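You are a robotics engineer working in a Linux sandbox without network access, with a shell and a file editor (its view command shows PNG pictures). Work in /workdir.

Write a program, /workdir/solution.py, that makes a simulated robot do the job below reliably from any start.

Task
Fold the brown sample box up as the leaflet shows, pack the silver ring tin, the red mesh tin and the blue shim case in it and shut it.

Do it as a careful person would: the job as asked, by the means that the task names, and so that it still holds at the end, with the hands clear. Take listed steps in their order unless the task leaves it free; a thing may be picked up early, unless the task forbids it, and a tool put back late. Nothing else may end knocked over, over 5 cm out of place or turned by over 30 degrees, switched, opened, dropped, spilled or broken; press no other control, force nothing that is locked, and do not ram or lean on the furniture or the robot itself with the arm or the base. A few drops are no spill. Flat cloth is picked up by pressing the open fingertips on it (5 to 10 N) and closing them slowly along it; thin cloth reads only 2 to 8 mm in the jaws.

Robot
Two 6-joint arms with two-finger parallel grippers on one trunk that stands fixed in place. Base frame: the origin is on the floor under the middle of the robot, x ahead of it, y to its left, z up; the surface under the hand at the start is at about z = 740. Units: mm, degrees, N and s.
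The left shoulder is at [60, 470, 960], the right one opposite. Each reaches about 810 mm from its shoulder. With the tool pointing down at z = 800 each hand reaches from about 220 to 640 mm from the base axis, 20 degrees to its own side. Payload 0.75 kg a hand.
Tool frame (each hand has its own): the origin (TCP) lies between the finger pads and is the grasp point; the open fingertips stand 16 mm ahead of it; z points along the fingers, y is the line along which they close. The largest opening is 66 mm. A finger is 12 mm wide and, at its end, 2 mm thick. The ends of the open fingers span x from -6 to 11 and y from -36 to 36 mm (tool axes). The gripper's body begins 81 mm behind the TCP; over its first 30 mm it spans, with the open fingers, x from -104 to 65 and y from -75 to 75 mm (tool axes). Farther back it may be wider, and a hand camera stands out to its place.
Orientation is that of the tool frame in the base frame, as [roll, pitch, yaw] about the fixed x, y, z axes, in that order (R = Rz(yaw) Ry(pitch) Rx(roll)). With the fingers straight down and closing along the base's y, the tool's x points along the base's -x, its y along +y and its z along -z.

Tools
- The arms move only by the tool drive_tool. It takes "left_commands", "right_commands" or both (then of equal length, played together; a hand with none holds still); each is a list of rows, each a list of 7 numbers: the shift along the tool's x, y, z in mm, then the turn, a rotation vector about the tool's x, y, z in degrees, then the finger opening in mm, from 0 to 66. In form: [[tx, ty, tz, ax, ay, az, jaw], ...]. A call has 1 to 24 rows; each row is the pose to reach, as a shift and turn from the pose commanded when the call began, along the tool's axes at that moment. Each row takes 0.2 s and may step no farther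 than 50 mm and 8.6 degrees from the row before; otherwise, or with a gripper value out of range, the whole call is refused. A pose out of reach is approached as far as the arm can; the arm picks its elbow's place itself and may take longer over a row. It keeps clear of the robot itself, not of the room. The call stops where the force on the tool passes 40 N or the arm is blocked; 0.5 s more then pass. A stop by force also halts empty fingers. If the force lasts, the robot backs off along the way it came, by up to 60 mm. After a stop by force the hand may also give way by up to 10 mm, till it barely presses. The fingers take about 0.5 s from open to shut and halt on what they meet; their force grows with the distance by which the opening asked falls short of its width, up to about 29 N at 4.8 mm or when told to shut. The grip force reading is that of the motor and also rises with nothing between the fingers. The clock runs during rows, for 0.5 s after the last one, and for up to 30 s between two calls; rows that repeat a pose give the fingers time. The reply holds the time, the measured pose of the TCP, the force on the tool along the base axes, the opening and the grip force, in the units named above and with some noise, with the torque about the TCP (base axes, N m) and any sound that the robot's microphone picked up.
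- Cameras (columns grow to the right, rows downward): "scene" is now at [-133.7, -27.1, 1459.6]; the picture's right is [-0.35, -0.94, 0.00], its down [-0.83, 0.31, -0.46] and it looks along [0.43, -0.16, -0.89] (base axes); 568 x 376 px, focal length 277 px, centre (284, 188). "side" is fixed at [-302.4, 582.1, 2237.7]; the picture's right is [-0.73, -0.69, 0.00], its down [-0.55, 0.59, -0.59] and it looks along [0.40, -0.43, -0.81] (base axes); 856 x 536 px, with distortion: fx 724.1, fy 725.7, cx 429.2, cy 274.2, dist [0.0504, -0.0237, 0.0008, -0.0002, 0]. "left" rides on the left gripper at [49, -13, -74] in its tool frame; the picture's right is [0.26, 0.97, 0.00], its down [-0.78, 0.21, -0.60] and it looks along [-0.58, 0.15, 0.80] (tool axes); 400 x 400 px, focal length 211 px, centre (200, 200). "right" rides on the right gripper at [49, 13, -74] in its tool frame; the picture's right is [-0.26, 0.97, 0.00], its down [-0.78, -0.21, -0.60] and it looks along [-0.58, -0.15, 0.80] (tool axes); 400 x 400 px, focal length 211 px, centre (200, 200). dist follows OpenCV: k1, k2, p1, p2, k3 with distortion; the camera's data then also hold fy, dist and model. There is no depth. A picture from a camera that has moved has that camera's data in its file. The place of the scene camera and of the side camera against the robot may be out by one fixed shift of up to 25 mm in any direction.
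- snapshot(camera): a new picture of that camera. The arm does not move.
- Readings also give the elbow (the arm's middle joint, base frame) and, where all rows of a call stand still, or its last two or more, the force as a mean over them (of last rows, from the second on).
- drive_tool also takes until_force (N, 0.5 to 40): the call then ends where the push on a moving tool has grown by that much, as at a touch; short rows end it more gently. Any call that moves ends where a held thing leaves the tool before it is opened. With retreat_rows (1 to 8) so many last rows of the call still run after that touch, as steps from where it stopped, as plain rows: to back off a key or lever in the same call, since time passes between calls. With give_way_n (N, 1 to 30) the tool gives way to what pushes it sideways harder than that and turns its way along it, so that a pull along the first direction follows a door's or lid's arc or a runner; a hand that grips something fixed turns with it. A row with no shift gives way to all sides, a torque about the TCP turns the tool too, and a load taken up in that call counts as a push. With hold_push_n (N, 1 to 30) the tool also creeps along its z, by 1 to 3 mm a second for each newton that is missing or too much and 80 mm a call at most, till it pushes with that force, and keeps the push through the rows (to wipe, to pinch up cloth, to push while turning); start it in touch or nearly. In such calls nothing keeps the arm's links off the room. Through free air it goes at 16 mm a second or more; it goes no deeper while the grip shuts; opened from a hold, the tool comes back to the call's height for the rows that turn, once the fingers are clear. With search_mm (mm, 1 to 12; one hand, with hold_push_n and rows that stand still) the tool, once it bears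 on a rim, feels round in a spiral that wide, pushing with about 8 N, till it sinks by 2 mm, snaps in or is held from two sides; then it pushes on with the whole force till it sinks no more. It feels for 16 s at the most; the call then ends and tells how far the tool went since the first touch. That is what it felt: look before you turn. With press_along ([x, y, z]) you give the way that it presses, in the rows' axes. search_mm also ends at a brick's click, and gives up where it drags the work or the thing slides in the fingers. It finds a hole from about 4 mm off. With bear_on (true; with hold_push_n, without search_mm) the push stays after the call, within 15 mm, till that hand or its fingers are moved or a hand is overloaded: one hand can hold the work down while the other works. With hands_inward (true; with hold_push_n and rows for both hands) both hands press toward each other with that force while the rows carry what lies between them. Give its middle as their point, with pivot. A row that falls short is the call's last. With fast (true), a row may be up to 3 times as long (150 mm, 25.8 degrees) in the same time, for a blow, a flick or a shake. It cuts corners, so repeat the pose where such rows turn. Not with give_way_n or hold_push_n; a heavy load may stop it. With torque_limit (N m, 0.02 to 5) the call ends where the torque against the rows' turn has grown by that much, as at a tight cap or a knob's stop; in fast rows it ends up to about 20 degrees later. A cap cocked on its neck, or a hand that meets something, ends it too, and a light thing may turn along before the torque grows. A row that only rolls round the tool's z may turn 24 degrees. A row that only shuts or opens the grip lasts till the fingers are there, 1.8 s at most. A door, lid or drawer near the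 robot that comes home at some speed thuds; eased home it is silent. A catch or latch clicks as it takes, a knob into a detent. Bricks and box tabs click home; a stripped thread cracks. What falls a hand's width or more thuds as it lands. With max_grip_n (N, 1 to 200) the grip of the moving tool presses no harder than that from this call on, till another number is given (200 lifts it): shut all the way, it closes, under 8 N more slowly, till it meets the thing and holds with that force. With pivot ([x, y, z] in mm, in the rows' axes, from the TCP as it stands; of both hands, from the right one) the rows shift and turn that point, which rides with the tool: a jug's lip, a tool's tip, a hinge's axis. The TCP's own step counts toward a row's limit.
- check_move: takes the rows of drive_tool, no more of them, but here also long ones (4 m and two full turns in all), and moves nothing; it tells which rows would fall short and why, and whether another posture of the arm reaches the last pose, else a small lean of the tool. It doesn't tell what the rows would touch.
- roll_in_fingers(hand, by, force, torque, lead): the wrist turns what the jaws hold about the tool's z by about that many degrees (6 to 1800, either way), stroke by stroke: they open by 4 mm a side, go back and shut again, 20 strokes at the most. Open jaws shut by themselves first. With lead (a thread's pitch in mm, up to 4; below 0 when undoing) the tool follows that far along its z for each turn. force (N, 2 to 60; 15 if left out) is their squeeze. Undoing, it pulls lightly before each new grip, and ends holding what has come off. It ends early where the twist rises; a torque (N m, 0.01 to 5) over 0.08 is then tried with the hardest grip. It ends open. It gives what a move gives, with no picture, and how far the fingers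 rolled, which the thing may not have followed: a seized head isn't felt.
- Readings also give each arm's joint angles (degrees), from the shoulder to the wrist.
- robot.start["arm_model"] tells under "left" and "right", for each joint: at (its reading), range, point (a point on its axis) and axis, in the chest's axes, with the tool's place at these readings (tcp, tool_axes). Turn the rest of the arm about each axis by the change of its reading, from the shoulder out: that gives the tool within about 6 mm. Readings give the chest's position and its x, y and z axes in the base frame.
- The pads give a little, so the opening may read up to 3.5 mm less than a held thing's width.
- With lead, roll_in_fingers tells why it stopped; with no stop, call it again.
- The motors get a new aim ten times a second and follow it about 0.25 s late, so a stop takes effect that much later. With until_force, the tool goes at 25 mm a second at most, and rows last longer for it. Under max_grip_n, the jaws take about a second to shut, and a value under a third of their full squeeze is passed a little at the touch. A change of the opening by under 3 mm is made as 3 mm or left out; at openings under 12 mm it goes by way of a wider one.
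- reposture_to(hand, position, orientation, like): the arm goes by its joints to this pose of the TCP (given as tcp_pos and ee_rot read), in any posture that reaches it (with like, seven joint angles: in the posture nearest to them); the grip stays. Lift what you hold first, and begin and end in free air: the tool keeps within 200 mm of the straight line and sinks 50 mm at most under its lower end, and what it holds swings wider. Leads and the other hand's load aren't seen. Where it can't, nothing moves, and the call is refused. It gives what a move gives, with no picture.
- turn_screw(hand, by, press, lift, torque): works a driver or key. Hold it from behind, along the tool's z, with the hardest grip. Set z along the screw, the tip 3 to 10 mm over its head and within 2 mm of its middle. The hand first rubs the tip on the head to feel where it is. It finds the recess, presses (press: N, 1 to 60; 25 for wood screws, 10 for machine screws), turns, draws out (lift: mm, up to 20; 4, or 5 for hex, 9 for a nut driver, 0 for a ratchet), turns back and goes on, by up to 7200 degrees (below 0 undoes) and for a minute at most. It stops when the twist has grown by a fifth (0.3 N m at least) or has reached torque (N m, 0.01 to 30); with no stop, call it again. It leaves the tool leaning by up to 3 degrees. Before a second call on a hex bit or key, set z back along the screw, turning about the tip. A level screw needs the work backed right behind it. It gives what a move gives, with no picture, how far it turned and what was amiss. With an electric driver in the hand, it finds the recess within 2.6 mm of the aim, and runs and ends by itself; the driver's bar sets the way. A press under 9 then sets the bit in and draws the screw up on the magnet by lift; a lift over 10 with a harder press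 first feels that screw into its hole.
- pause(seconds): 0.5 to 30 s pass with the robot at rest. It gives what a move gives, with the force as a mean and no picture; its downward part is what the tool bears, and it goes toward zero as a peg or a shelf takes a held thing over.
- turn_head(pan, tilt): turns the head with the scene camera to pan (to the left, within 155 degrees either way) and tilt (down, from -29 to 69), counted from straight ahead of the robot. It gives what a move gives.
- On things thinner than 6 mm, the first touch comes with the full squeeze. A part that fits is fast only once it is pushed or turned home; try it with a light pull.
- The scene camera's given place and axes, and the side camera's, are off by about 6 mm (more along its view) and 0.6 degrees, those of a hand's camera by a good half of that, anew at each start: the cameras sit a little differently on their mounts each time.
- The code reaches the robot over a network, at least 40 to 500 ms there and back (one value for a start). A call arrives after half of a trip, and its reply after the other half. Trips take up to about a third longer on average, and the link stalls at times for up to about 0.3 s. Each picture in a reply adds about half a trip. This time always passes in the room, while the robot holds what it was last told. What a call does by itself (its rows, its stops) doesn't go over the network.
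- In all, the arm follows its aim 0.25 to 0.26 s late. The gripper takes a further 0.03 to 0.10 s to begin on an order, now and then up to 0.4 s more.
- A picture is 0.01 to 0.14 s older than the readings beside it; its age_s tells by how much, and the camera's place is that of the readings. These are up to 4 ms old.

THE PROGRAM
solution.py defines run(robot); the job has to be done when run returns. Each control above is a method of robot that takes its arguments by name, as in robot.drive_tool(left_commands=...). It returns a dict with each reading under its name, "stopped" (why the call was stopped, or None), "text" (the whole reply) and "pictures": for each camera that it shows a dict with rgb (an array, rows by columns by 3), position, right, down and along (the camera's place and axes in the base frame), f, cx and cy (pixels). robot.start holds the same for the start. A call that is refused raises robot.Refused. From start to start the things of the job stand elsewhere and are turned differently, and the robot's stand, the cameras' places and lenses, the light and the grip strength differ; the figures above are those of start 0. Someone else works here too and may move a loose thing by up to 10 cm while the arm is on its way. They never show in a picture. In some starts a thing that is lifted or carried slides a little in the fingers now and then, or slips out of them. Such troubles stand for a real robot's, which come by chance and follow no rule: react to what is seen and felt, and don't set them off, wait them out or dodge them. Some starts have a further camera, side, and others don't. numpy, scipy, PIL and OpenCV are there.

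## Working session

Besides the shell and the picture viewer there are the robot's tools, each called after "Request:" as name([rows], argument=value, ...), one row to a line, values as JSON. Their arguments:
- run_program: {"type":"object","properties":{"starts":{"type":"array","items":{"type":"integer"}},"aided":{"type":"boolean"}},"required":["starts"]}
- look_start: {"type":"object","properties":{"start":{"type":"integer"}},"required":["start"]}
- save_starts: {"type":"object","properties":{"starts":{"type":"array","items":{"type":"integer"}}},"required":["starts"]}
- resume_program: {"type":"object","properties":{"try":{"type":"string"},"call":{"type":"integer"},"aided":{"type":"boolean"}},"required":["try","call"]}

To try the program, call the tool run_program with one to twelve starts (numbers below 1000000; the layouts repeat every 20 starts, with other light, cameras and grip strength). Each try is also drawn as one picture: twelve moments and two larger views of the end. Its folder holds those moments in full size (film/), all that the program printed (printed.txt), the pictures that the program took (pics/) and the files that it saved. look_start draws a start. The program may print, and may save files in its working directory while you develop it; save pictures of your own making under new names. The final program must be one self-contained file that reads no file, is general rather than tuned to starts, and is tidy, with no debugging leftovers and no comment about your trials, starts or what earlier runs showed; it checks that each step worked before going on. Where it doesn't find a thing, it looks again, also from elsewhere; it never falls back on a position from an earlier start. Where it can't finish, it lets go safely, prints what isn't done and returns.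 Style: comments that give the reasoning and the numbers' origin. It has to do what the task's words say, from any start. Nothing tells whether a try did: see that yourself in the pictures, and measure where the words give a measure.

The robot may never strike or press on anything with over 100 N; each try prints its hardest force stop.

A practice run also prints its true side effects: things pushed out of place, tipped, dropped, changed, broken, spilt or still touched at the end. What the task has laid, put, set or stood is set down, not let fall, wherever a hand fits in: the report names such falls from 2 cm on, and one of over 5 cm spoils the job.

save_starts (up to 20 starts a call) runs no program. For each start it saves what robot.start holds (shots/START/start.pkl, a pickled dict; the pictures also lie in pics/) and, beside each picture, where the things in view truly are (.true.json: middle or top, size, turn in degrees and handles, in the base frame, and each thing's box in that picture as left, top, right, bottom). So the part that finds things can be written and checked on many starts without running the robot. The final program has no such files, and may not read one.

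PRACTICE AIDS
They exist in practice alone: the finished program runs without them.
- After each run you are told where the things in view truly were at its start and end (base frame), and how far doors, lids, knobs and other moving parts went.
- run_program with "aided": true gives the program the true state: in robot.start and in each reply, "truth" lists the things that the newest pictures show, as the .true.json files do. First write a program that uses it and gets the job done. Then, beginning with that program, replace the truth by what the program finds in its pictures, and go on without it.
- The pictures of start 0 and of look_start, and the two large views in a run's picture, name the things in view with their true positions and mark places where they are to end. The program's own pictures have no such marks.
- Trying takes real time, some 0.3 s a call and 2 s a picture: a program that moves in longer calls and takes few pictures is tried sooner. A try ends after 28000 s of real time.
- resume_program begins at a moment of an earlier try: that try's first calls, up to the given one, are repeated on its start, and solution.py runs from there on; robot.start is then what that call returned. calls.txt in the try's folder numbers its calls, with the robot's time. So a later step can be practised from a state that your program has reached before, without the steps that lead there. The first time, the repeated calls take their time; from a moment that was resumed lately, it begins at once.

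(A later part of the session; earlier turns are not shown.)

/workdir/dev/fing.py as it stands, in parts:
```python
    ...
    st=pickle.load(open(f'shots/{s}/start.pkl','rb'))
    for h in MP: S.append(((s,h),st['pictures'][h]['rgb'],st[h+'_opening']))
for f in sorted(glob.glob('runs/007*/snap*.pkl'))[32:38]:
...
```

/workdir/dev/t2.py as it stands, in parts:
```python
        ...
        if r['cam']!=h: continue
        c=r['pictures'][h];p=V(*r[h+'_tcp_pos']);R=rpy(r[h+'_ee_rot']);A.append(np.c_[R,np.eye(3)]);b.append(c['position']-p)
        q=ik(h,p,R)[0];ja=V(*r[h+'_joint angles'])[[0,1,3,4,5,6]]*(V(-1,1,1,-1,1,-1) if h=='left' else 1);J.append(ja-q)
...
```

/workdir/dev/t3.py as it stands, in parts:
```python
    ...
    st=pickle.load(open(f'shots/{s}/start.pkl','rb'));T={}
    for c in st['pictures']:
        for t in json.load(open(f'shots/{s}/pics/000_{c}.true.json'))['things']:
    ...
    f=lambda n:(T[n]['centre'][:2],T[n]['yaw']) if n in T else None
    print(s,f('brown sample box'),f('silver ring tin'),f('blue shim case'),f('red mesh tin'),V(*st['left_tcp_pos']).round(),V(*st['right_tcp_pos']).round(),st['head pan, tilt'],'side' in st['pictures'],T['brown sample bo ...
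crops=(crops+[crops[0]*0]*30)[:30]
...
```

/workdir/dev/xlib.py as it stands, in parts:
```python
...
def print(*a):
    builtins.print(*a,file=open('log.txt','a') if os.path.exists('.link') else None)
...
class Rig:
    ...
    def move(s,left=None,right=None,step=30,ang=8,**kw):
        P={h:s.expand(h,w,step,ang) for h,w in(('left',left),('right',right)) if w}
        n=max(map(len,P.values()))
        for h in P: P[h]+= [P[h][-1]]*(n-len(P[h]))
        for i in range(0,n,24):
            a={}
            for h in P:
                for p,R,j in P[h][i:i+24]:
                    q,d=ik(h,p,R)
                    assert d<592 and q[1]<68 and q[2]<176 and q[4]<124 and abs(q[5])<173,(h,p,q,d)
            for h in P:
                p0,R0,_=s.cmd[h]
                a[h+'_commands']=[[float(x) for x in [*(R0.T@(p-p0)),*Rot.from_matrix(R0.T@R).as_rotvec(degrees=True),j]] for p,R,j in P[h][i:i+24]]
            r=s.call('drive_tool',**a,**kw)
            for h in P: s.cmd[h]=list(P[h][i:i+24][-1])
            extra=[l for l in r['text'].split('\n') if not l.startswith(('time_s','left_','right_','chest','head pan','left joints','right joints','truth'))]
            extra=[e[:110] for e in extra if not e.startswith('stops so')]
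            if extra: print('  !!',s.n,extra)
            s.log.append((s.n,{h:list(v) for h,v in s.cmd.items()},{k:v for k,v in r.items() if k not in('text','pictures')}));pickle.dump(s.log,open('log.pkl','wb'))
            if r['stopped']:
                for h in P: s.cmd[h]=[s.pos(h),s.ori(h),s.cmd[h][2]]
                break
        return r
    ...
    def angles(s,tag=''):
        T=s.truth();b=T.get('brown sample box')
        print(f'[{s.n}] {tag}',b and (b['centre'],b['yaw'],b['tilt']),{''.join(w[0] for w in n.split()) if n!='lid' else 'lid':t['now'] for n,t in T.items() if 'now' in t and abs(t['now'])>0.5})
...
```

View /workdir/pics/m1.png

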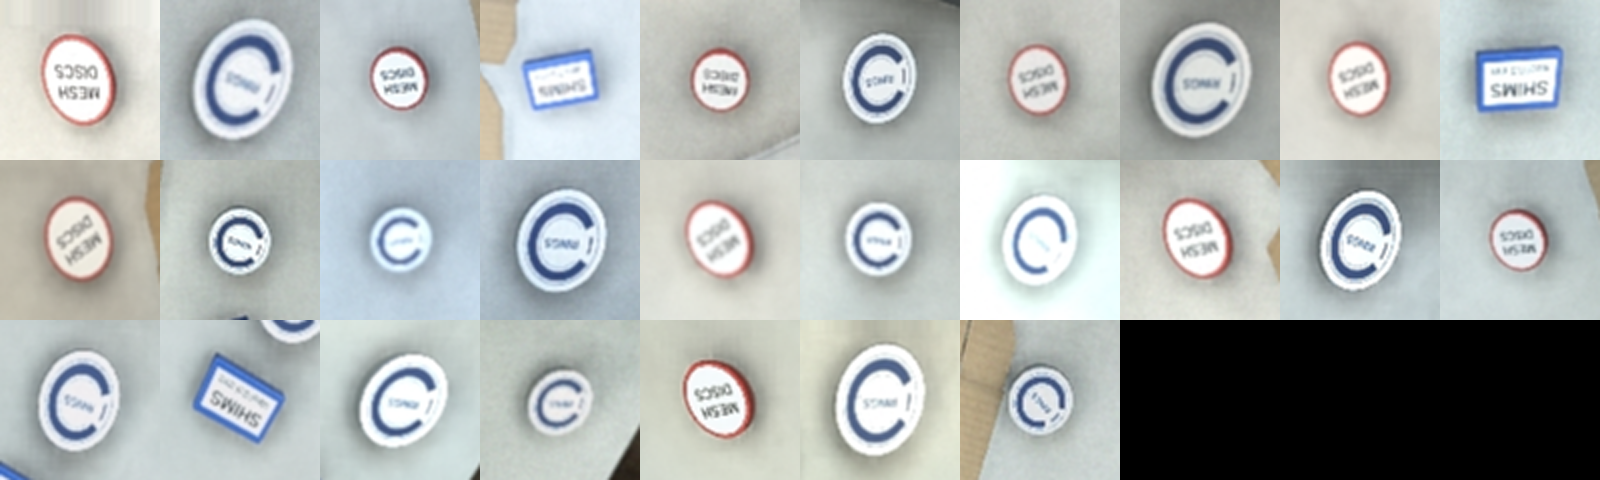

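View /workdir/pics/m2.png

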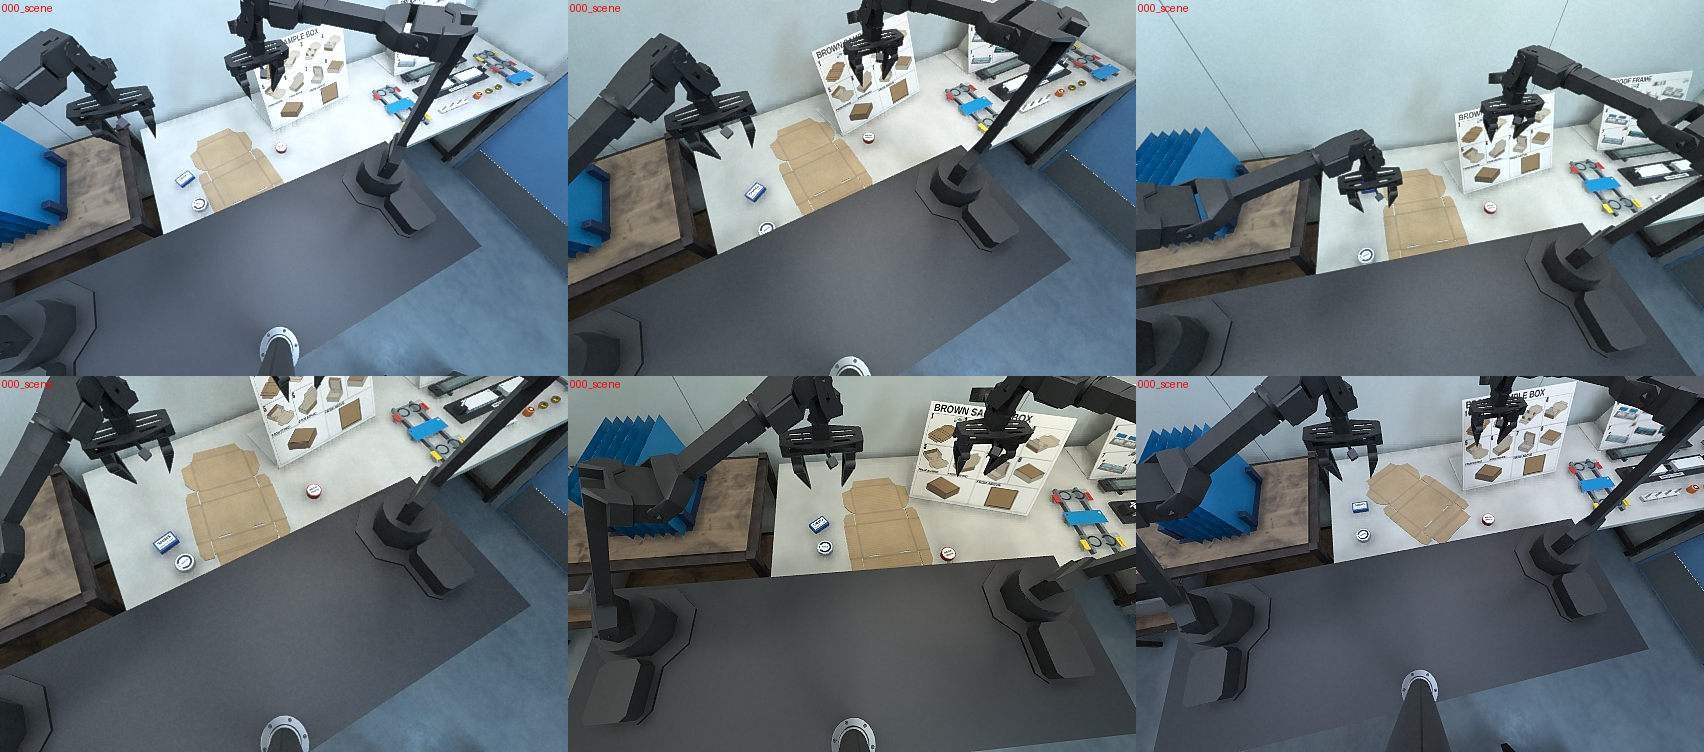

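```bash
mkdir -p /workdir/src; cd /workdir/src; cat > 10_geometry.py <<'E'
import cv2
import numpy as np
from scipy.ndimage import map_coordinates
from scipy.spatial.transform import Rotation


class Trouble(Exception):
    """A step could not be done or did not take."""


# ---------------------------------------------------------------- geometry

def vec(*values):
    return np.array(values, float)


X, Y, Z = np.eye(3)
NO_FORCE = np.zeros(3)


def unit(v):
    return v / np.linalg.norm(v, axis=-1, keepdims=True)


def cos(degrees):
    return np.cos(np.radians(degrees))


def sin(degrees):
    return np.sin(np.radians(degrees))


def wrap(angle, period=360.0):
    return (angle + period / 2) % period - period / 2


def turn(axis, degrees):
    """Rotation matrix about a unit axis."""
    x, y, z = axis
    k = np.array([[0, -z, y], [z, 0, -x], [-y, x, 0]])
    return np.eye(3) + sin(degrees) * k + (1 - cos(degrees)) * k @ k


def from_rotvec(degrees):
    return Rotation.from_rotvec(degrees, degrees=True).as_matrix()


def to_rotvec(matrix):
    return Rotation.from_matrix(matrix).as_rotvec(degrees=True)


def heading(v):
    return np.degrees(np.arctan2(v[1], v[0]))


def level(direction):
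    """Horizontal unit vector with this heading."""
    return vec(cos(direction), sin(direction), 0)


def tool(yaw, lean=0.0, toward=0.0):
    """Fingers down, the camera looking along heading `yaw`; then the wrist is
    leant over by `lean` toward the heading `toward`."""
    return turn(level(toward + 90), lean) @ turn(Z, yaw) @ np.diag([-1.0, 1.0, -1.0])


def gauss_newton(residuals, start, rounds, weights=None):
    """Small least-squares solver; also gives the information matrix."""
    x = np.array(start, float)
    for _ in range(rounds):
        error = residuals(x)
        slope = np.array([(residuals(x + 1e-3 * d) - error) / 1e-3 for d in np.eye(len(x))]).T
        w = np.ones(len(error)) if weights is None else weights(error)
        information = slope.T @ (slope * w[:, None])
        x -= np.linalg.solve(information, slope.T @ (w * error))
    return x, information


E
cat > 20_arm.py <<'E'
# ---------------------------------------------------------------- the arms

# Link lengths and the upper arm's crank angle, from the robot's arm model.
UPPER_ARM, FOREARM, HAND, CRANK = 305.9, 300.0, 199.8, 11.31
TIP = 16.0          # the fingertips stand this far ahead of the TCP
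TIP_X = 3.5         # middle of the 10 mm wide fingertip, along the tool's x
OPEN = 66.0
# The joints are springs with friction. Stiffness (N m/rad), the lag that
# friction causes (degrees) and the sag (degrees per N m of weight) were
# identified from commanded against read joint angles.
STIFFNESS = vec(43, 265, 227, 78, 37, 10.4)
FRICTION_LAG = vec(0.24, 0.62, 0.46, 0.2, 0.08, 0.21)
SAG = vec(0, 0.147, 0.157, 0.3, 0.3, 0)
# Give of the links that the motors do not read (degrees per N m).
FLEX = vec(0, 0.08, 0.12, 0.45, 0, 0)


class Pose:
    """Where a hand is to be: TCP, axes, finger opening and the force it is to exert."""

    def __init__(self, p, axes, jaw=OPEN, force=NO_FORCE):
        self.p, self.axes, self.jaw, self.force = np.array(p, float), axes, jaw, force

    def but(self, shift=NO_FORCE, jaw=None, force=None):
        return Pose(self.p + shift, self.axes, self.jaw if jaw is None else jaw,
                    self.force if force is None else force)

    def at_height(self, z):
        return self.but(Z * (z - self.p[2]), force=NO_FORCE)

    def tip(self, finger=0):
        return self.p + self.axes @ vec(TIP_X, finger * self.jaw / 2, TIP)


def tip_at(point, axes, jaw=OPEN, finger=0, force=NO_FORCE):
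    """Pose that puts a fingertip (+1 or -1 along the tool's y; 0: midway) on a point."""
    return Pose(point - axes @ vec(TIP_X, finger * jaw / 2, TIP), axes, jaw, force)


class Arm:
    """Kinematics, calibration and command bookkeeping of one arm."""

    def __init__(self, name):
        self.name = name
        self.side = 1 if name == "left" else -1
        self.shoulder = vec(60, 470 * self.side, 960)
        self.offset = np.zeros(6)       # true minus read joint angles
        self.mount = np.zeros(6)        # the camera's shift and turn on its mount
        self.going = np.zeros(6)        # which way each joint last moved
        self.trim = np.zeros(6)         # correction learnt from the readings
        self.aim = self.joints = self.commanded = self.read = self.opening = None

    def forward(self, q):
        """TCP, tool axes and each joint's (point, axis)."""
        waist = turn(Z, q[0])
        elbow = self.shoulder + UPPER_ARM * waist @ vec(sin(q[1] + CRANK), 0, cos(q[1] + CRANK))
        fore = waist @ turn(Y, q[1] + q[2] - 90)
        wrist = elbow + FOREARM * fore[:, 0]
        rolled = fore @ turn(X, q[3])
        hand = rolled @ turn(Y, q[4]) @ turn(X, q[5])
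        axes = np.stack([-hand[:, 2], hand[:, 1], hand[:, 0]], 1)
        links = [(self.shoulder, Z), (self.shoulder, waist[:, 1]), (elbow, waist[:, 1]),
                 (wrist, fore[:, 0]), (wrist, rolled[:, 1]), (wrist, hand[:, 0])]
        return wrist + HAND * axes[:, 2], axes, links

    def inverse(self, p, axes):
        w = p - HAND * axes[:, 2] - self.shoulder
        d = min(np.linalg.norm(w), UPPER_ARM + FOREARM - 1e-6)
        rise = np.degrees(np.arctan2(w[2], np.hypot(w[0], w[1])))
        upper, lower = (np.degrees(np.arccos((a * a + d * d - b * b) / (2 * a * d)))
                        for a, b in ((UPPER_ARM, FOREARM), (FOREARM, UPPER_ARM)))
        shoulder, slope = 90 - rise - upper - CRANK, lower - rise
        fore = turn(Z, heading(w)) @ turn(Y, slope)
        z = fore.T @ axes[:, 2]
        roll, pitch = heading([-z[2], z[1]]), np.degrees(np.arccos(np.clip(z[0], -1, 1)))
        x = (fore @ turn(X, roll) @ turn(Y, pitch)).T @ axes[:, 0]
        return vec(heading(w), shoulder, slope + 90 - shoulder, roll, pitch, heading([-x[2], x[1]]))

    def weight_torque(self, q):
        """Torque of the links' weight on each joint (N m)."""
        _, axes, links = self.forward(q)
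        elbow, wrist = links[2][0], links[3][0]
        masses = ((self.shoulder + 0.7 * (elbow - self.shoulder), 0.8, 2),
                  (elbow + 0.55 * (wrist - elbow), 0.73, 3), (wrist + 120 * axes[:, 2], 0.85, 6))
        torque = np.zeros(6)
        for centre, kg, borne_by in masses:
            for j, (point, axis) in enumerate(links[:borne_by]):
                lever = (centre - point) / 1000
                torque[j] += 9.81 * kg * (lever[0] * axis[1] - lever[1] * axis[0])
        return torque

    def reading_for(self, pose):
        """The joint readings at which the hand truly has this pose."""
        q = self.inverse(pose.p, pose.axes)
        return q - self.offset - FLEX * self.weight_torque(q)

    def spare(self, pose):
        """Degrees left to the nearest joint limit, stretched elbow or straight wrist."""
        q = self.reading_for(pose)
        return min(68 - q[1], q[2] - 36, 172 - q[2], 150 - abs(q[3]), q[4] - 8, 122 - q[4], 168 - abs(q[5]))

    def true_pose(self, read=None, offset=None):
        read = self.read if read is None else read
        offset = self.offset if offset is None else offset
        p, axes, _ = self.forward(read + offset + FLEX * self.weight_torque(read))
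        return Pose(p, axes, self.opening)

    def command_for(self, pose):
        """Next command: leads the aim by the sag, the friction's lag and the spring
        travel that the wanted force needs."""
        q = self.reading_for(pose)
        self.going = np.clip(self.going + (q - self.joints) / 0.15, -1, 1)
        self.trim = self.trim * np.exp(-np.abs(q - self.joints).max() / 12)
        self.joints = q
        tip = pose.tip()
        push = [np.cross(axis, tip - point) @ pose.force / 1000 for point, axis in self.forward(q)[2]]
        lead = -SAG * self.weight_torque(q) + FRICTION_LAG * self.going + np.degrees(push / STIFFNESS)
        return self.forward(q + lead + self.trim)[:2]

    def between(self, start, end, step):
        """Evenly spaced poses on the straight way to `end`, within the limits of a row."""
        spin = to_rotvec(start.axes.T @ end.axes)
        swing = np.abs(self.reading_for(end) - self.reading_for(start)).max()
        count = 1 + int(max(np.linalg.norm(end.p - start.p) / step, np.linalg.norm(spin) / 6.5, swing / 12,
                            np.linalg.norm(end.force - start.force) / 3))
        return [Pose(start.p + (end.p - start.p) * f, start.axes @ from_rotvec(spin * f), end.jaw,
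                     start.force + (end.force - start.force) * f) for f in np.arange(1, count + 1) / count]

    def swing_to(self, end):
        """Poses along the way by the joints, which never winds the wrist the wrong way round."""
        a, b = (self.inverse(pose.p, pose.axes) for pose in (self.aim, end))
        count = 1 + int(max(np.abs(b - a).max() / 5, np.linalg.norm(end.p - self.aim.p) / 30))
        return [Pose(*self.forward(a + (b - a) * f)[:2], end.jaw) for f in np.arange(1, count + 1) / count]

    def camera(self, pose=None, mount=None):
        """The hand camera for a true tool pose; its nominal mount is the task's."""
        pose = self.true_pose() if pose is None else pose
        mount = self.mount if mount is None else mount
        s = self.side
        axes = np.array([[0.2562 * s, -0.7757, -0.5769], [0.9666, 0.2056 * s, 0.1526 * s], [0, -0.5968, 0.8024]])
        return Camera(pose.p + pose.axes @ (vec(48.7, -12.8 * s, -73.8) + mount[:3]),
                      pose.axes @ from_rotvec(mount[3:]) @ axes)


class Rig:
    """Both arms on the robot: turns true poses into drive_tool rows."""

    def __init__(self, robot):
        self.robot = robot
        self.left, self.right = self.arms = Arm("left"), Arm("right")
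        self.take(robot.start)
        for arm in self.arms:
            self.restart(arm)

    def take(self, reply):
        self.reply = reply
        for arm in self.arms:
            axes = Rotation.from_euler("xyz", reply[arm.name + "_ee_rot"], degrees=True).as_matrix()
            arm.read = arm.inverse(vec(*reply[arm.name + "_tcp_pos"]), axes)
            arm.opening = reply[arm.name + "_opening"]

    def restart(self, arm):
        """After a stop the robot counts its rows from the measured pose."""
        jaw = arm.opening if arm.aim is None else arm.aim.jaw
        arm.aim = arm.true_pose().but(jaw=min(jaw, OPEN))
        arm.joints, arm.commanded = arm.read, arm.forward(arm.read)[:2]

    def pin(self, arm, pose):
        """Go to a pose given outright, so that the commanded pose is known exactly."""
        p, axes = arm.command_for(pose)
        self.take(self.robot.reposture_to(
            hand=arm.name, position=p.tolist(),
            orientation=Rotation.from_matrix(axes).as_euler("xyz", degrees=True).tolist()))
        arm.aim, arm.commanded = pose.but(jaw=arm.aim.jaw), (p, axes)

    def play(self, paths, **options):
        """Play one pose a row, for one or both arms."""
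        for arm, path in paths.items():
            if min(map(arm.spare, path)) < -4:
                raise Trouble(f"a pose is out of the {arm.name} arm's reach")
        length = max(map(len, paths.values()))
        for first in range(0, length, 24):
            rows = {}
            for arm, path in paths.items():
                p0, axes0 = arm.commanded
                rows[arm.name + "_commands"] = arm_rows = []
                for k in range(first, min(first + 24, length)):
                    arm.aim = path[min(k, len(path) - 1)]
                    p, axes = arm.commanded = arm.command_for(arm.aim)
                    arm_rows.append([*(axes0.T @ (p - p0)).tolist(), *to_rotvec(axes0.T @ axes).tolist(),
                                     float(np.clip(arm.aim.jaw, 0, OPEN))])
            self.take(self.robot.drive_tool(**rows, **options))
            if self.reply["stopped"]:
                for arm in paths:
                    self.restart(arm)
                raise Stopped(self.reply["stopped"])

    def line(self, arm, poses, step):
        path, last = [], arm.aim
        for pose in poses:
            path += arm.between(last, pose, step)
            last = pose
        return path

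    def move(self, arm, *poses, step=25.0, **options):
        """Straight moves through these poses, `step` mm a row."""
        self.play({arm: self.line(arm, poses, step)}, **options)

    def swing(self, arm, pose):
        """A long move through free air."""
        self.play({arm: self.line(arm, arm.swing_to(pose), 40) + [pose]})

    def settle(self, arm, tolerance=0.8):
        """In free air: trim the command until the readings show the hand at its aim."""
        for _ in range(3):
            if np.linalg.norm(arm.true_pose().tip() - arm.aim.but(jaw=arm.opening).tip()) < tolerance:
                return
            error = arm.joints - arm.read
            arm.trim = arm.trim + error
            arm.going = np.where(np.abs(error) > 0.06, np.sign(error), arm.going)
            self.play({arm: [arm.aim] * 2})

    def pause(self, seconds):
        self.take(self.robot.pause(seconds=seconds))

    def picture(self, arm):
        shot = self.robot.snapshot(camera=arm.name)["pictures"][arm.name]
        camera = arm.camera()
        camera.lens = shot["f"], shot["cx"], shot["cy"]
        return Picture(shot["rgb"], camera)

    def overview(self):
        shot = self.robot.snapshot(camera="scene")["pictures"]["scene"]
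        axes = np.stack([shot["right"], shot["down"], shot["along"]], 1)
        return Picture(shot["rgb"], Camera(vec(*shot["position"]), axes, (shot["f"], shot["cx"], shot["cy"])))


E
python3 - <<'E'
s=open('/workdir/src/10_geometry.py').read()
s=s.replace('''    """A step could not be done or did not take."""
''','''    """A step could not be done or did not take."""


class Stopped(Trouble):
    """The robot ended a move early."""
''')
open('/workdir/src/10_geometry.py','w').write(s)
E
cat > 30_box.py <<'E'
# ---------------------------------------------------------------- the box

CARD = 3.0
TABLE = 740.0


def across(half):
    """Whole outline of a panel that is symmetric about the box's long axis."""
    return half + [(u, -v) for u, v in reversed(half)]


def die_line():
    """The flat blank: u runs from the base's middle toward the lid, v to the left (mm,
    measured in rectified pictures). name: (parent, a point of the hinge, the way the
    panel leaves it, outline)."""
    panels = {
        "base": (None, (0, 0), (1, 0), across([(69.2, 91.5), (-69, 91.5)])),
        "front": ("base", (-69, 0), (-1, 0), across([(-69, 92.7), (-112, 92.7)])),
        "top": ("front", (-112, 0), (-1, 0), across([(-112, 88.7), (-118.7, 88.3)])),
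        "inner": ("top", (-118.7, 0), (-1, 0),
                  across([(-118.7, 88.3), (-159, 85.6), (-159, 67), (-162, 65), (-162, 35), (-159, 33)])),
        "back": ("base", (69.2, 0), (1, 0), across([(112.3, 91), (69.2, 91)])),
        "lid": ("back", (112.3, 0), (1, 0), across([(240.1, 86.8), (112.3, 86.8)])),
        "flap": ("lid", (240.1, 0), (1, 0), across([(275.1, 70.3), (240.1, 82.5)]))}
    for name, s in (("left", 1), ("right", -1)):
        for part, parent, hinge, way, outline in (
                ("side", "base", (0, 91.5), (0, 1), [(65.7, 91.5), (65.7, 134.2), (-65.7, 134.2), (-65.7, 91.5)]),
                ("front ear", f"{name} side", (-65.7, 113.5), (-1, 0),
                 [(-65.7, 95), (-65.7, 132.3), (-100.8, 132.3), (-120.8, 122.3), (-120.8, 95)]),
                ("back ear", f"{name} side", (65.7, 113.5), (1, 0),
                 [(116.5, 94.5), (116.5, 122.5), (97, 132.3), (65.7, 132.3), (65.7, 94.5)]),
                ("wing", "lid", (185, 87), (0, 1),
                 [(233.2, 87), (220.4, 121.7), (157.9, 121.7), (142.1, 113.6), (130.5, 105.4),
                  (123.1, 97.1), (119.8, 87)])):
            panels[f"{name} {part}"] = (parent, (hinge[0], hinge[1] * s), (way[0], way[1] * s),
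                                        [(u, v * s) for u, v in outline[::s]])
    return {name: Panel(*data) for name, data in panels.items()}


class Panel:
    """One stiff panel, in flat coordinates on the card's middle plane."""

    def __init__(self, parent, hinge, way, outline):
        self.parent, self.hinge, self.way = parent, vec(*hinge, 0), vec(*way, 0)
        self.axis = np.cross(self.way, Z)       # a positive turn lifts the panel
        self.corners = np.array([(u, v, 0.0) for u, v in outline])
        self.width = ((self.corners - self.hinge) @ self.way).max()
        points, tangents = [], []
        for a, b in zip(self.corners, np.roll(self.corners, -1, 0)):
            length = np.linalg.norm(b - a)
            if length > 8:
                places = np.linspace(3, length - 3, 1 + int((length - 6) / 5))
                points += [a + (b - a) * d / length for d in places]
                tangents += [(b - a) / length] * len(places)
        self.rim, self.tangent = np.array(points), np.array(tangents)
        self.outward = np.cross(self.tangent, Z)


PANELS = die_line()


class Box:
    """The box as it is believed to be: its base's place on the table and each crease's angle."""

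    def __init__(self, x, y, yaw, angles=None):
        self.place = vec(x, y, yaw)
        self.angles = dict.fromkeys(PANELS, 0.0) if angles is None else dict(angles)

    def but(self, place=None, **angles):
        return Box(*(self.place if place is None else place), {**self.angles, **angles})

    @property
    def yaw(self):
        return self.place[2]

    def point(self, u, v, height=0.0):
        return vec(*self.place[:2], TABLE) + turn(Z, self.yaw) @ vec(u, v, height)

    def local(self, point):
        return (point - self.point(0, 0)) @ turn(Z, self.yaw)

    def frames(self):
        """name: (rotation, shift) that take a panel's flat coordinates into the room."""
        frames = {"base": (turn(Z, self.yaw), self.point(0, 0, CARD / 2))}
        for name, panel in PANELS.items():
            if panel.parent:
                rotation, shift = frames[panel.parent]
                fold = turn(panel.axis, self.angles[name])
                frames[name] = rotation @ fold, shift + rotation @ (panel.hinge - fold @ panel.hinge)
        return frames

    def on(self, name, out, along=0.0, above=0.0):
        """A point of a panel: `out` from its hinge, `along` it, `above` its middle plane."""
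        panel = PANELS[name]
        rotation, shift = self.frames()[name]
        return shift + rotation @ (panel.hinge + out * panel.way + along * np.abs(panel.axis) + above * Z)

    def way(self, name):
        return self.frames()[name][0] @ PANELS[name].way

    def normal(self, name):
        return self.frames()[name][0][:, 2]

    def corners(self):
        return np.vstack([PANELS[name].corners @ rotation.T + shift
                          for name, (rotation, shift) in self.frames().items()])

    def rims(self):
        """Points round each panel's middle plane, and the same with tangents, outward
        directions and normals."""
        parts = []
        for name, (rotation, shift) in self.frames().items():
            panel = PANELS[name]
            parts.append(np.stack([panel.rim @ rotation.T + shift, panel.tangent @ rotation.T,
                                   panel.outward @ rotation.T, 0 * panel.rim + rotation[:, 2]]))
        return np.concatenate(parts, 1)

    def cover(self, camera, shape):
        """Mask of the pixels that the box covers."""
        mask = np.zeros(shape, np.uint8)
        for name, (rotation, shift) in self.frames().items():
            for face in (-CARD / 2, CARD / 2):
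                corners = camera.in_front((PANELS[name].corners + face * Z) @ rotation.T + shift)
                if len(corners) > 2:
                    cv2.fillPoly(mask, [np.int32((camera.project(corners) - 0.5) * 4)], 1, shift=2)
        return mask


E
cat > 40_vision.py <<'E'
# ---------------------------------------------------------------- seeing

class Camera:
    """A pinhole camera; the columns of `axes` are right, down and along."""

    def __init__(self, position, axes, lens=(211.0, 200.0, 200.0)):
        self.position, self.axes, self.lens = position, axes, lens

    def depth(self, points):
        return (points - self.position) @ self.axes[:, 2]

    def project(self, points):
        p = (points - self.position) @ self.axes
        return p[..., :2] / np.maximum(p[..., 2:], 1.0) * self.lens[0] + self.lens[1:]

    def in_front(self, polygon, near=15.0):
        """The part of a polygon that lies in front of the camera."""
        kept, depth = [], self.depth(polygon) - near
        for a, b, da, db in zip(polygon, np.roll(polygon, -1, 0), depth, np.roll(depth, -1)):
            if da > 0:
                kept.append(a)
            if da * db < 0:
                kept.append(a + (b - a) * da / (da - db))
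        return np.array(kept)

    def moved(self, change):
        """Shifted (mm) and turned (degrees) along the room's axes."""
        return Camera(self.position + change[:3], from_rotvec(change[3:]) @ self.axes, self.lens)

    def normals(self, points, tangents):
        """Pixels of edge points, and the picture's unit normals to the edge there."""
        pixels = self.project(points)
        t = self.project(points + 0.1 * tangents) - pixels
        return pixels, unit(np.stack([-t[:, 1], t[:, 0]], 1) + 1e-12)


class Picture:
    """A picture with its camera and the colour measures that the searches use."""

    def __init__(self, rgb, camera):
        self.rgb, self.camera = np.asarray(rgb, np.float32), camera
        self.light = self.rgb.mean(2)
        # Card is the only large thing with much more red than blue, in sun or shade.
        self.brown = (self.rgb[..., 0] - self.rgb[..., 2]) / (3 * self.light + 30)
        # The robot and its fingers are nearly black.
        self.dark = 0.42 * np.percentile(self.light, 92)

    def plan(self, image, centre, half, pitch, height):
        """The image seen from straight above on a level plane: rows along x, columns
        along y. What the picture does not show is NaN."""
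        x, y = (np.arange(-int(h / pitch), int(h / pitch) + 1) * pitch + c for c, h in zip(centre, half))
        points = np.stack(np.broadcast_arrays(x[:, None], y[None, :], height), -1)
        return sample(image, self.camera.project(points)), x, y


def sample(image, pixels):
    return map_coordinates(image, [pixels[..., 1] - 0.5, pixels[..., 0] - 0.5], order=1, cval=np.nan)


def strongest_drop(image, pixels, normals, reach):
    """Along each normal: where the image falls most steeply, and by how much over 3 px."""
    places = np.arange(-reach - 2, reach + 2.01, 0.5)
    line = sample(image, pixels[:, None] + places[None, :, None] * normals[:, None])
    drop = np.nan_to_num(line[:, :-8] + line[:, 2:-6] - line[:, 6:-2] - line[:, 8:]) / 2
    best = drop.argmax(1)
    inner = np.clip(best, 1, drop.shape[1] - 2)
    a, b, c = (drop[np.arange(len(best)), inner + k] for k in (-1, 0, 1))
    shift = places[4:-4][inner] + 0.25 * (a - c) / np.minimum(a - 2 * b + c, -1e-6)
    return pixels + shift[:, None] * normals, np.where(best == inner, b, 0)


def cauchy(scale, priors):
    """Robust weights for edge residuals; the last `priors` residuals keep their weight."""
    def weights(error):
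        w = 1 / (1 + (error / scale) ** 2)
        w[-priors:] = 1
        return w
    return weights


def search_blank(picture, box, reach, yaws):
    """Coarse search for the box round its believed place: the best match of its
    silhouette with the brown of the picture. Gives the place and the match (1 is perfect)."""
    pitch, half = 3.0, 330.0
    brown, x, y = picture.plan(picture.brown, box.place[:2], (half + reach,) * 2, pitch, TABLE + CARD)
    light = picture.plan(picture.light, box.place[:2], (half + reach,) * 2, pitch, TABLE + CARD)[0]
    seen = np.nan_to_num(light) > picture.dark
    near = seen & (np.hypot(x[:, None] - box.place[0] - 50, y[None, :] - box.place[1]) < 260 + reach / 2)
    if near.sum() < 300:
        return box.place, 0.0
    low, high = np.percentile(brown[near], (12, 93))
    card = np.where(seen, np.clip((2 * brown - low - high) / max(high - low, 0.06) * 2, -1, 1), 0).astype(np.float32)
    size = 2 * int(half / pitch) + 1
    above = Camera(vec(0, 0, TABLE + 1e5), np.array([[0, 1, 0], [1, 0, 0], [0, 0, -1.0]]),
                   (1e5 / pitch, size / 2, size / 2))
    best = (-1.0, box.place)
    for yaw in yaws:
        inside = box.but((0, 0, yaw)).cover(above, (size, size))
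        border = cv2.dilate(inside, np.ones((17, 17))) - inside
        match = cv2.matchTemplate(card, np.float32(inside) - 1.5 * border, cv2.TM_CCORR)
        shown = cv2.matchTemplate(np.float32(seen), np.float32(inside + 1.5 * border), cv2.TM_CCORR)
        match /= shown + 0.1 * inside.sum()
        i, j = np.unravel_index(match.argmax(), match.shape)
        best = max(best, (match[i, j], vec(x[i + size // 2], y[j + size // 2], yaw)), key=lambda b: b[0])
    return best[1], best[0]


class Outline:
    """The box's silhouette against the bench, as expected and as found in one picture."""

    def __init__(self, picture, camera, box, reach):
        points, tangents, outward, normal = box.rims()
        pixels, normals = camera.normals(points, tangents)
        normals *= np.sign(((camera.project(points + 0.1 * outward) - pixels) * normals).sum(1))[:, None]
        # Of the card's two faces, the one that shows farther out makes the silhouette.
        self.face = CARD / 2 * np.sign(((camera.project(points + 0.1 * normal) - pixels) * normals).sum(1))
        pixels = camera.project(points + self.face[:, None] * normal)
        cover = box.cover(camera, picture.light.shape).astype(np.float32)
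        free = np.all([sample(cover, pixels + d * normals) < 0.5 for d in (2.5, 5)], 0)
        expected = free & (camera.depth(points) > 25) & (sample(picture.light, pixels + 3 * normals) > picture.dark)
        found, drop = strongest_drop(picture.brown, pixels, normals, reach)
        self.good = expected & (drop > 0.035) & (sample(picture.light, found + 3 * normals) > picture.dark)
        self.expected, self.found, self.normals = expected, found[self.good], normals[self.good]

    def error(self, camera, box):
        points, _, _, normal = box.rims()[:, self.good]
        pixels = camera.project(points + self.face[self.good, None] * normal)
        return ((pixels - self.found) * self.normals).sum(1)


def fit_camera(picture, camera, box, reaches):
    """The camera's pose from a box that is known. Also gives the covariance of that
    pose and the number of outline points that agree with it to a pixel."""
    change, spread = np.zeros(6), vec(15, 15, 15, 4, 4, 4)
    for reach in reaches:
        outline = Outline(picture, camera.moved(change), box, reach)
        if outline.good.sum() < 20:
            return camera, None, 0
        change, information = gauss_newton(
            lambda c: np.r_[outline.error(camera.moved(c), box), c / spread], change, 3, cauchy(max(reach / 5, 0.6), 6))
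    camera = camera.moved(change)
    return camera, np.linalg.inv(information), int((np.abs(outline.error(camera, box)) < 1).sum())


def finger_edges(jaw):
    """Three straight silhouette edges of each finger (tool axes; measured in the hand
    pictures), as points with tangents that keep the finger on one side."""
    points, tangents = [], []
    for a, b, places in ((vec(8.47, 0, TIP), vec(-1.57, 0, TIP), np.linspace(0.25, 0.75, 6)),
                         (vec(-1.57, 0, TIP), vec(-17.23, 4.16, -30), np.linspace(0.08, 0.9, 14)),
                         (vec(15.72, 16.89, -20), vec(8.47, 1, TIP), np.linspace(0.1, 0.92, 14))):
        for s in (1, -1):
            points += [(a + (b - a) * f + Y * jaw / 2) * (1, s, 1) for f in places]
            tangents += [s * unit(b - a) * (1, s, 1)] * len(places)
    return np.array(points), np.array(tangents)


MOUNT_SPREAD = vec(3.3, 3.3, 3.3, 0.3, 0.3, 0.3)     # a good half of 6 mm and 0.6 degrees


def fit_mount(arm, shots):
    """How the camera sits on the hand, from the fingers in (picture, opening) pairs."""
    hand, mount = Pose(np.zeros(3), np.eye(3)), np.zeros(6)
    for reach in (18, 10, 6, 3, 3):
        edges = []
        for picture, jaw in shots:
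            points, tangents = finger_edges(jaw)
            pixels, normals = arm.camera(hand, mount).normals(points, tangents)
            found, rise = strongest_drop(-picture.light, pixels, normals, reach)
            good = (rise > 25) & (sample(picture.light, found - 3 * normals) < picture.dark)
            edges.append((points[good], found[good], normals[good]))
        points, found, normals = map(np.vstack, zip(*edges))

        def residuals(m):
            return np.r_[((arm.camera(hand, m).project(points) - found) * normals).sum(1), m / MOUNT_SPREAD]
        mount, _ = gauss_newton(residuals, mount, 3, cauchy(max(reach / 4, 0.6), 6))
    if (np.abs(residuals(mount)[:-6]) < 0.7).sum() < 40:
        raise Trouble(f"the {arm.name} camera does not show its fingers clearly")
    return mount


def fit_offsets(arms, views, place):
    """Both arms' joint offsets and the blank's place, from the camera poses measured
    against the blank: (arm, joint readings, blank's place used, camera, covariance)."""
    play = np.diag(vec(0.5, 0.5, 0.5, 0.15, 0.15, 0.15) ** 2)       # backlash in the joints
    spread = np.tile(vec(2, 1.5, 1.5, 4, 4, 4), 2)
    whitening = [np.linalg.inv(np.linalg.cholesky(view[4] + play)) for view in views]

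    def residuals(x):
        errors = []
        for (arm, read, used, camera, _), white in zip(views, whitening):
            model = arm.camera(arm.true_pose(read, x[:12].reshape(2, 6)[arms.index(arm)]))
            back = turn(Z, used[2] - x[14])
            position = back @ (model.position - vec(*x[12:14], 0)) + vec(*used[:2], 0)
            errors.append(white @ np.r_[position - camera.position, to_rotvec(back @ model.axes @ camera.axes.T)])
        return np.r_[np.concatenate(errors), x[:12] / spread, (x[12:] - place) / (25, 25, 5)]
    x, _ = gauss_newton(residuals, np.r_[arms[0].offset, arms[1].offset, place], 4, cauchy(3.0, 15))
    arms[0].offset, arms[1].offset = x[:6], x[6:12]
    return x[12:], np.abs(residuals(x)[:-15]).reshape(-1, 6).max(1)


E
cat > /workdir/build.sh <<'E'
#!/bin/sh
cd /workdir; cat src/[0-9]*.py > dev/sol.py
E
chmod +x /workdir/build.sh; /workdir/build.sh; cd /workdir; cat > dev/t4.py <<'E'
import sys;sys.path.insert(0,'/workdir/dev')
from sol import *
import pickle,json,glob,time
np.set_printoptions(precision=2,suppress=True,linewidth=200)
def campic(shot): return Picture(shot['rgb'],Camera(vec(*shot['position']),np.stack([shot["right"], shot["down"], shot["along"]], 1),(shot['f'],shot['cx'],shot['cy'])))
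for s in range(20):
    st=pickle.load(open(f'shots/{s}/start.pkl','rb'));T=json.load(open(f'shots/{s}/pics/000_scene.true.json'))['things'][0]
    t=time.time();p,m=search_blank(campic(st['pictures']['scene']),Box(350,-120,0),220,np.arange(-75,76,3))
    print(s,p-vec(*T['centre'][:2],T['yaw']+90),round(m,2),round(time.time()-t,1),end=' | ')
    if s%4==3: print()
arms=(Arm('left'),Arm('right'));R=[pickle.load(open(f,'rb')) for f in sorted(glob.glob('runs/007*/snap*.pkl'))]
for arm in arms:
    arm.mount=fit_mount(arm,[(campic(r['pictures'][arm.name]),r[arm.name+'_opening']) for r in R if r['cam']==arm.name and r['tag']!='finger' and r[arm.name+'_opening']>30][-6:]);print(arm.mount)
box=Box(390,-120,-2);views=[];p0=box.place
for r in R[:32]:
    t=time.time();arm=arms[r['cam']=='right'];h=arm.name
    arm.read=arm.inverse(vec(*r[h+'_tcp_pos']),Rotation.from_euler('xyz',r[h+'_ee_rot'],degrees=True).as_matrix())
    pic=Picture(r['pictures'][h]['rgb'],arm.camera());first=not any(v[0] is arm for v in views)
    used,m=search_blank(pic,box,60,box.yaw+np.arange(-12,13,3)) if first else (box.place,0)
    cam,cov,n=fit_camera(pic,pic.camera,box.but(used),(20,12,7,4,3) if first else (12,7,4,3))
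    if n>70:
        views.append((arm,arm.read,used,cam,cov));box.place,e=fit_offsets(arms,views,p0)
    print(h,round(m,2),n,cam.position-pic.camera.position,to_rotvec(cam.axes@pic.camera.axes.T),box.place,round(time.time()-t,1))
print(e,arms[0].offset,arms[1].offset)
E
python3 dev/t4.py
```

```text
Traceback (most recent call last):
  File "/workdir/dev/t4.py", line 8, in <module>
    t=time.time();p,m=search_blank(campic(st['pictures']['scene']),Box(350,-120,0),220,np.arange(-75,76,3))
                      ~~~~~~~~~~~~^^^^^^^^^^^^^^^^^^^^^^^^^^^^^^^^^^^^^^^^^^^^^^^^^^^^^^^^^^^^^^^^^^^^^^^^^
  File "/workdir/dev/sol.py", line 547, in search_blank
    match = cv2.matchTemplate(card, np.float32(inside) - 1.5 * border, cv2.TM_CCORR)
cv2.error: OpenCV(4.12.0) /io/opencv/modules/imgproc/src/templmatch.cpp:1168: error: (-215:Assertion failed) (depth == CV_8U || depth == CV_32F) && type == _templ.type() && _img.dims() <= 2 in function 'matchTemplate'
```

```bash
cd /workdir; python3 - <<'E'
p='src/40_vision.py';s=open(p).read()
s=s.replace("""        inside = box.but((0, 0, yaw)).cover(above, (size, size))
""","""        inside = np.float32(box.but((0, 0, yaw)).cover(above, (size, size)))
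""").replace("np.float32(inside) - 1.5 * border","inside - 1.5 * border").replace("np.float32(inside + 1.5 * border)","inside + 1.5 * border")
open(p,'w').write(s)
E
./build.sh; python3 dev/t4.py
```

```text
0 [29.  0. -2.] 0.87 0.5 | 1 [26.  7.  0.] 0.7 0.5 | 2 [ 22. -13.   0.] 0.81 0.5 | 3 [ 9. 15.  1.] 0.76 0.5 | 
4 [-4.  5.  0.] 0.88 0.5 | 5 [ 13. -10.  -1.] 0.86 0.5 | 6 [15. -1.  1.] 0.83 0.5 | 7 [24. -9.  0.] 0.85 0.5 | 
8 [26.  7.  1.] 0.85 0.5 | 9 [22. -6.  1.] 0.85 0.5 | 10 [ 8. -8.  2.] 0.78 0.5 | 11 [ -6. -19.   2.] 0.8 0.5 | 
12 [-10.  12.  -2.] 0.87 0.5 | 13 [ -9. -21.  -1.] 0.89 0.5 | 14 [10. -9. -1.] 0.88 0.5 | 15 [  7. -17.  -1.] 0.85 0.5 | 
16 [ 2. -2. -1.] 0.87 0.5 | 17 [11. 10.  1.] 0.88 0.5 | 18 [17. -9. -1.] 0.82 0.5 | 19 [-8.  6. -1.] 0.87 0.5 | 
[ 0.01  0.08  2.41 -0.   -0.04 -0.27]
[ 2.61 -3.91 -0.12 -0.37 -0.06  0.45]
right 0.73 81 [-36.46 -14.72  11.17] [ 2.51 -3.6  -2.66] [ 374.4  -125.24   -4.99] 0.2
right 0 82 [-1.53  1.06 -4.26] [0.72 0.63 1.13] [ 371.76 -127.63   -5.22] 0.1
right 0 178 [-1.39 -0.15 -0.54] [ 0.05  0.22 -0.29] [ 373.77 -126.79   -4.56] 0.1
right 0 165 [-0.6   0.09 -0.72] [ 0.18  0.07 -0.35] [ 373.09 -127.71   -4.53] 0.2
right 0 157 [-0.18 -0.34 -0.19] [-0.22 -0.22  0.14] [ 372.89 -127.83   -4.67] 0.2
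right 0 102 [ 0.18 -0.21  0.69] [ 0.08 -0.26  0.02] [ 372.56 -128.16   -4.74] 0.2
right 0 126 [ 0.1  -0.6  -0.92] [0.28 0.29 0.12] [ 372.32 -128.33   -4.81] 0.2
right 0 127 [-1.57 -1.59 -1.59] [ 0.27 -0.31 -0.2 ] [ 372.79 -128.2    -4.6 ] 0.2
right 0 88 [ 0.32 -2.14 -0.1 ] [ 0.37 -0.28  0.09] [ 372.73 -128.33   -4.54] 0.2
right 0 144 [-0.55 -0.41 -0.86] [ 0.23 -0.05 -0.08] [ 372.76 -128.37   -4.52] 0.3
right 0 62 [ 0.87  0.31 -0.2 ] [0.01 0.   0.3 ] [ 372.76 -128.37   -4.52] 0.1
right 0 125 [-1.21  0.55 -1.09] [ 0.1   0.01 -0.28] [ 372.79 -128.42   -4.52] 0.3
right 0 118 [ 0.23 -0.82 -0.87] [0.12 0.02 0.26] [ 372.79 -128.39   -4.52] 0.3
right 0 127 [-0.29  0.29 -0.52] [-0.07 -0.28  0.05] [ 372.94 -128.33   -4.53] 0.3
right 0 105 [-0.73  0.21 -0.54] [ 0.32 -0.24 -0.  ] [ 373.14 -128.2    -4.56] 0.3
right 0 78 [ 0.32 -2.57 -0.71] [ 0.64 -0.05  0.38] [ 373.24 -128.11   -4.56] 0.3
left 0.78 174 [-61.38  -8.8    0.83] [ 0.84 -4.06  7.25] [ 379.85 -134.17   -5.68] 0.4
left 0 163 [ 0.08  0.07 -0.08] [ 0.07 -0.33 -0.07] [ 379.96 -134.35   -5.69] 0.4
left 0 144 [-0.45  0.16  0.2 ] [-0.2  -0.03  0.14] [ 380.02 -134.48   -5.7 ] 0.4
left 0 218 [-0.98  0.42 -0.66] [0.11 0.21 0.22] [ 379.59 -133.98   -5.63] 0.4
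left 0 152 [-0.16 -1.03  1.35] [-0.05 -0.12 -0.15] [ 378.99 -133.29   -5.53] 0.4
left 0 143 [ 0.61 -0.51 -0.28] [0.33 0.02 0.21] [ 379.44 -133.38   -5.62] 0.5
left 0 118 [-0.62  0.27  1.36] [ 0.12 -0.21 -0.25] [ 379.47 -133.38   -5.63] 0.5
left 0 72 [0.07 0.16 1.62] [0.06 0.19 0.13] [ 379.49 -133.41   -5.63] 0.5
left 0 161 [ 0.09 -0.81 -0.01] [ 0.3  -0.02 -0.01] [ 379.56 -133.36   -5.65] 0.5
left 0 160 [-0.31  0.32 -0.58] [-0.02  0.05  0.08] [ 379.39 -133.2    -5.62] 0.6
left 0 115 [ 0.37 -0.32  2.08] [-0.23  0.11 -0.09] [ 379.45 -132.87   -5.64] 0.6
left 0 171 [-0.31  0.09  0.32] [ 0.2  -0.21 -0.08] [ 379.42 -132.99   -5.63] 0.6
left 0 153 [-1.28  0.06 -0.13] [-0.    0.14  0.03] [ 379.5  -132.83   -5.65] 0.6
left 0 106 [ 1.03 -0.47  0.74] [-0.01  0.05 -0.18] [ 379.56 -132.89   -5.66] 0.6
left 0 97 [-0.1  -0.41 -1.04] [ 0.33 -0.26  0.18] [ 379.68 -132.97   -5.69] 0.7
left 0 124 [-0.58 -0.66  0.74] [-0.39 -0.22  0.21] [ 379.77 -132.95   -5.7 ] 0.7
[1.49 1.27 1.13 1.46 1.26 1.54 1.89 1.29 2.21 1.06 1.42 1.15 1.08 1.37 0.86 0.68 1.4  0.87 1.34 1.4  1.08 1.5  0.79 1.14 0.88 1.86 1.26 1.37 0.73 1.32 2.88] [-1.49 -0.61 -0.04  4.16 -2.99 -2.76] [-0.94 -1.14  0.14  3.27 -2.47 -4.75]
```

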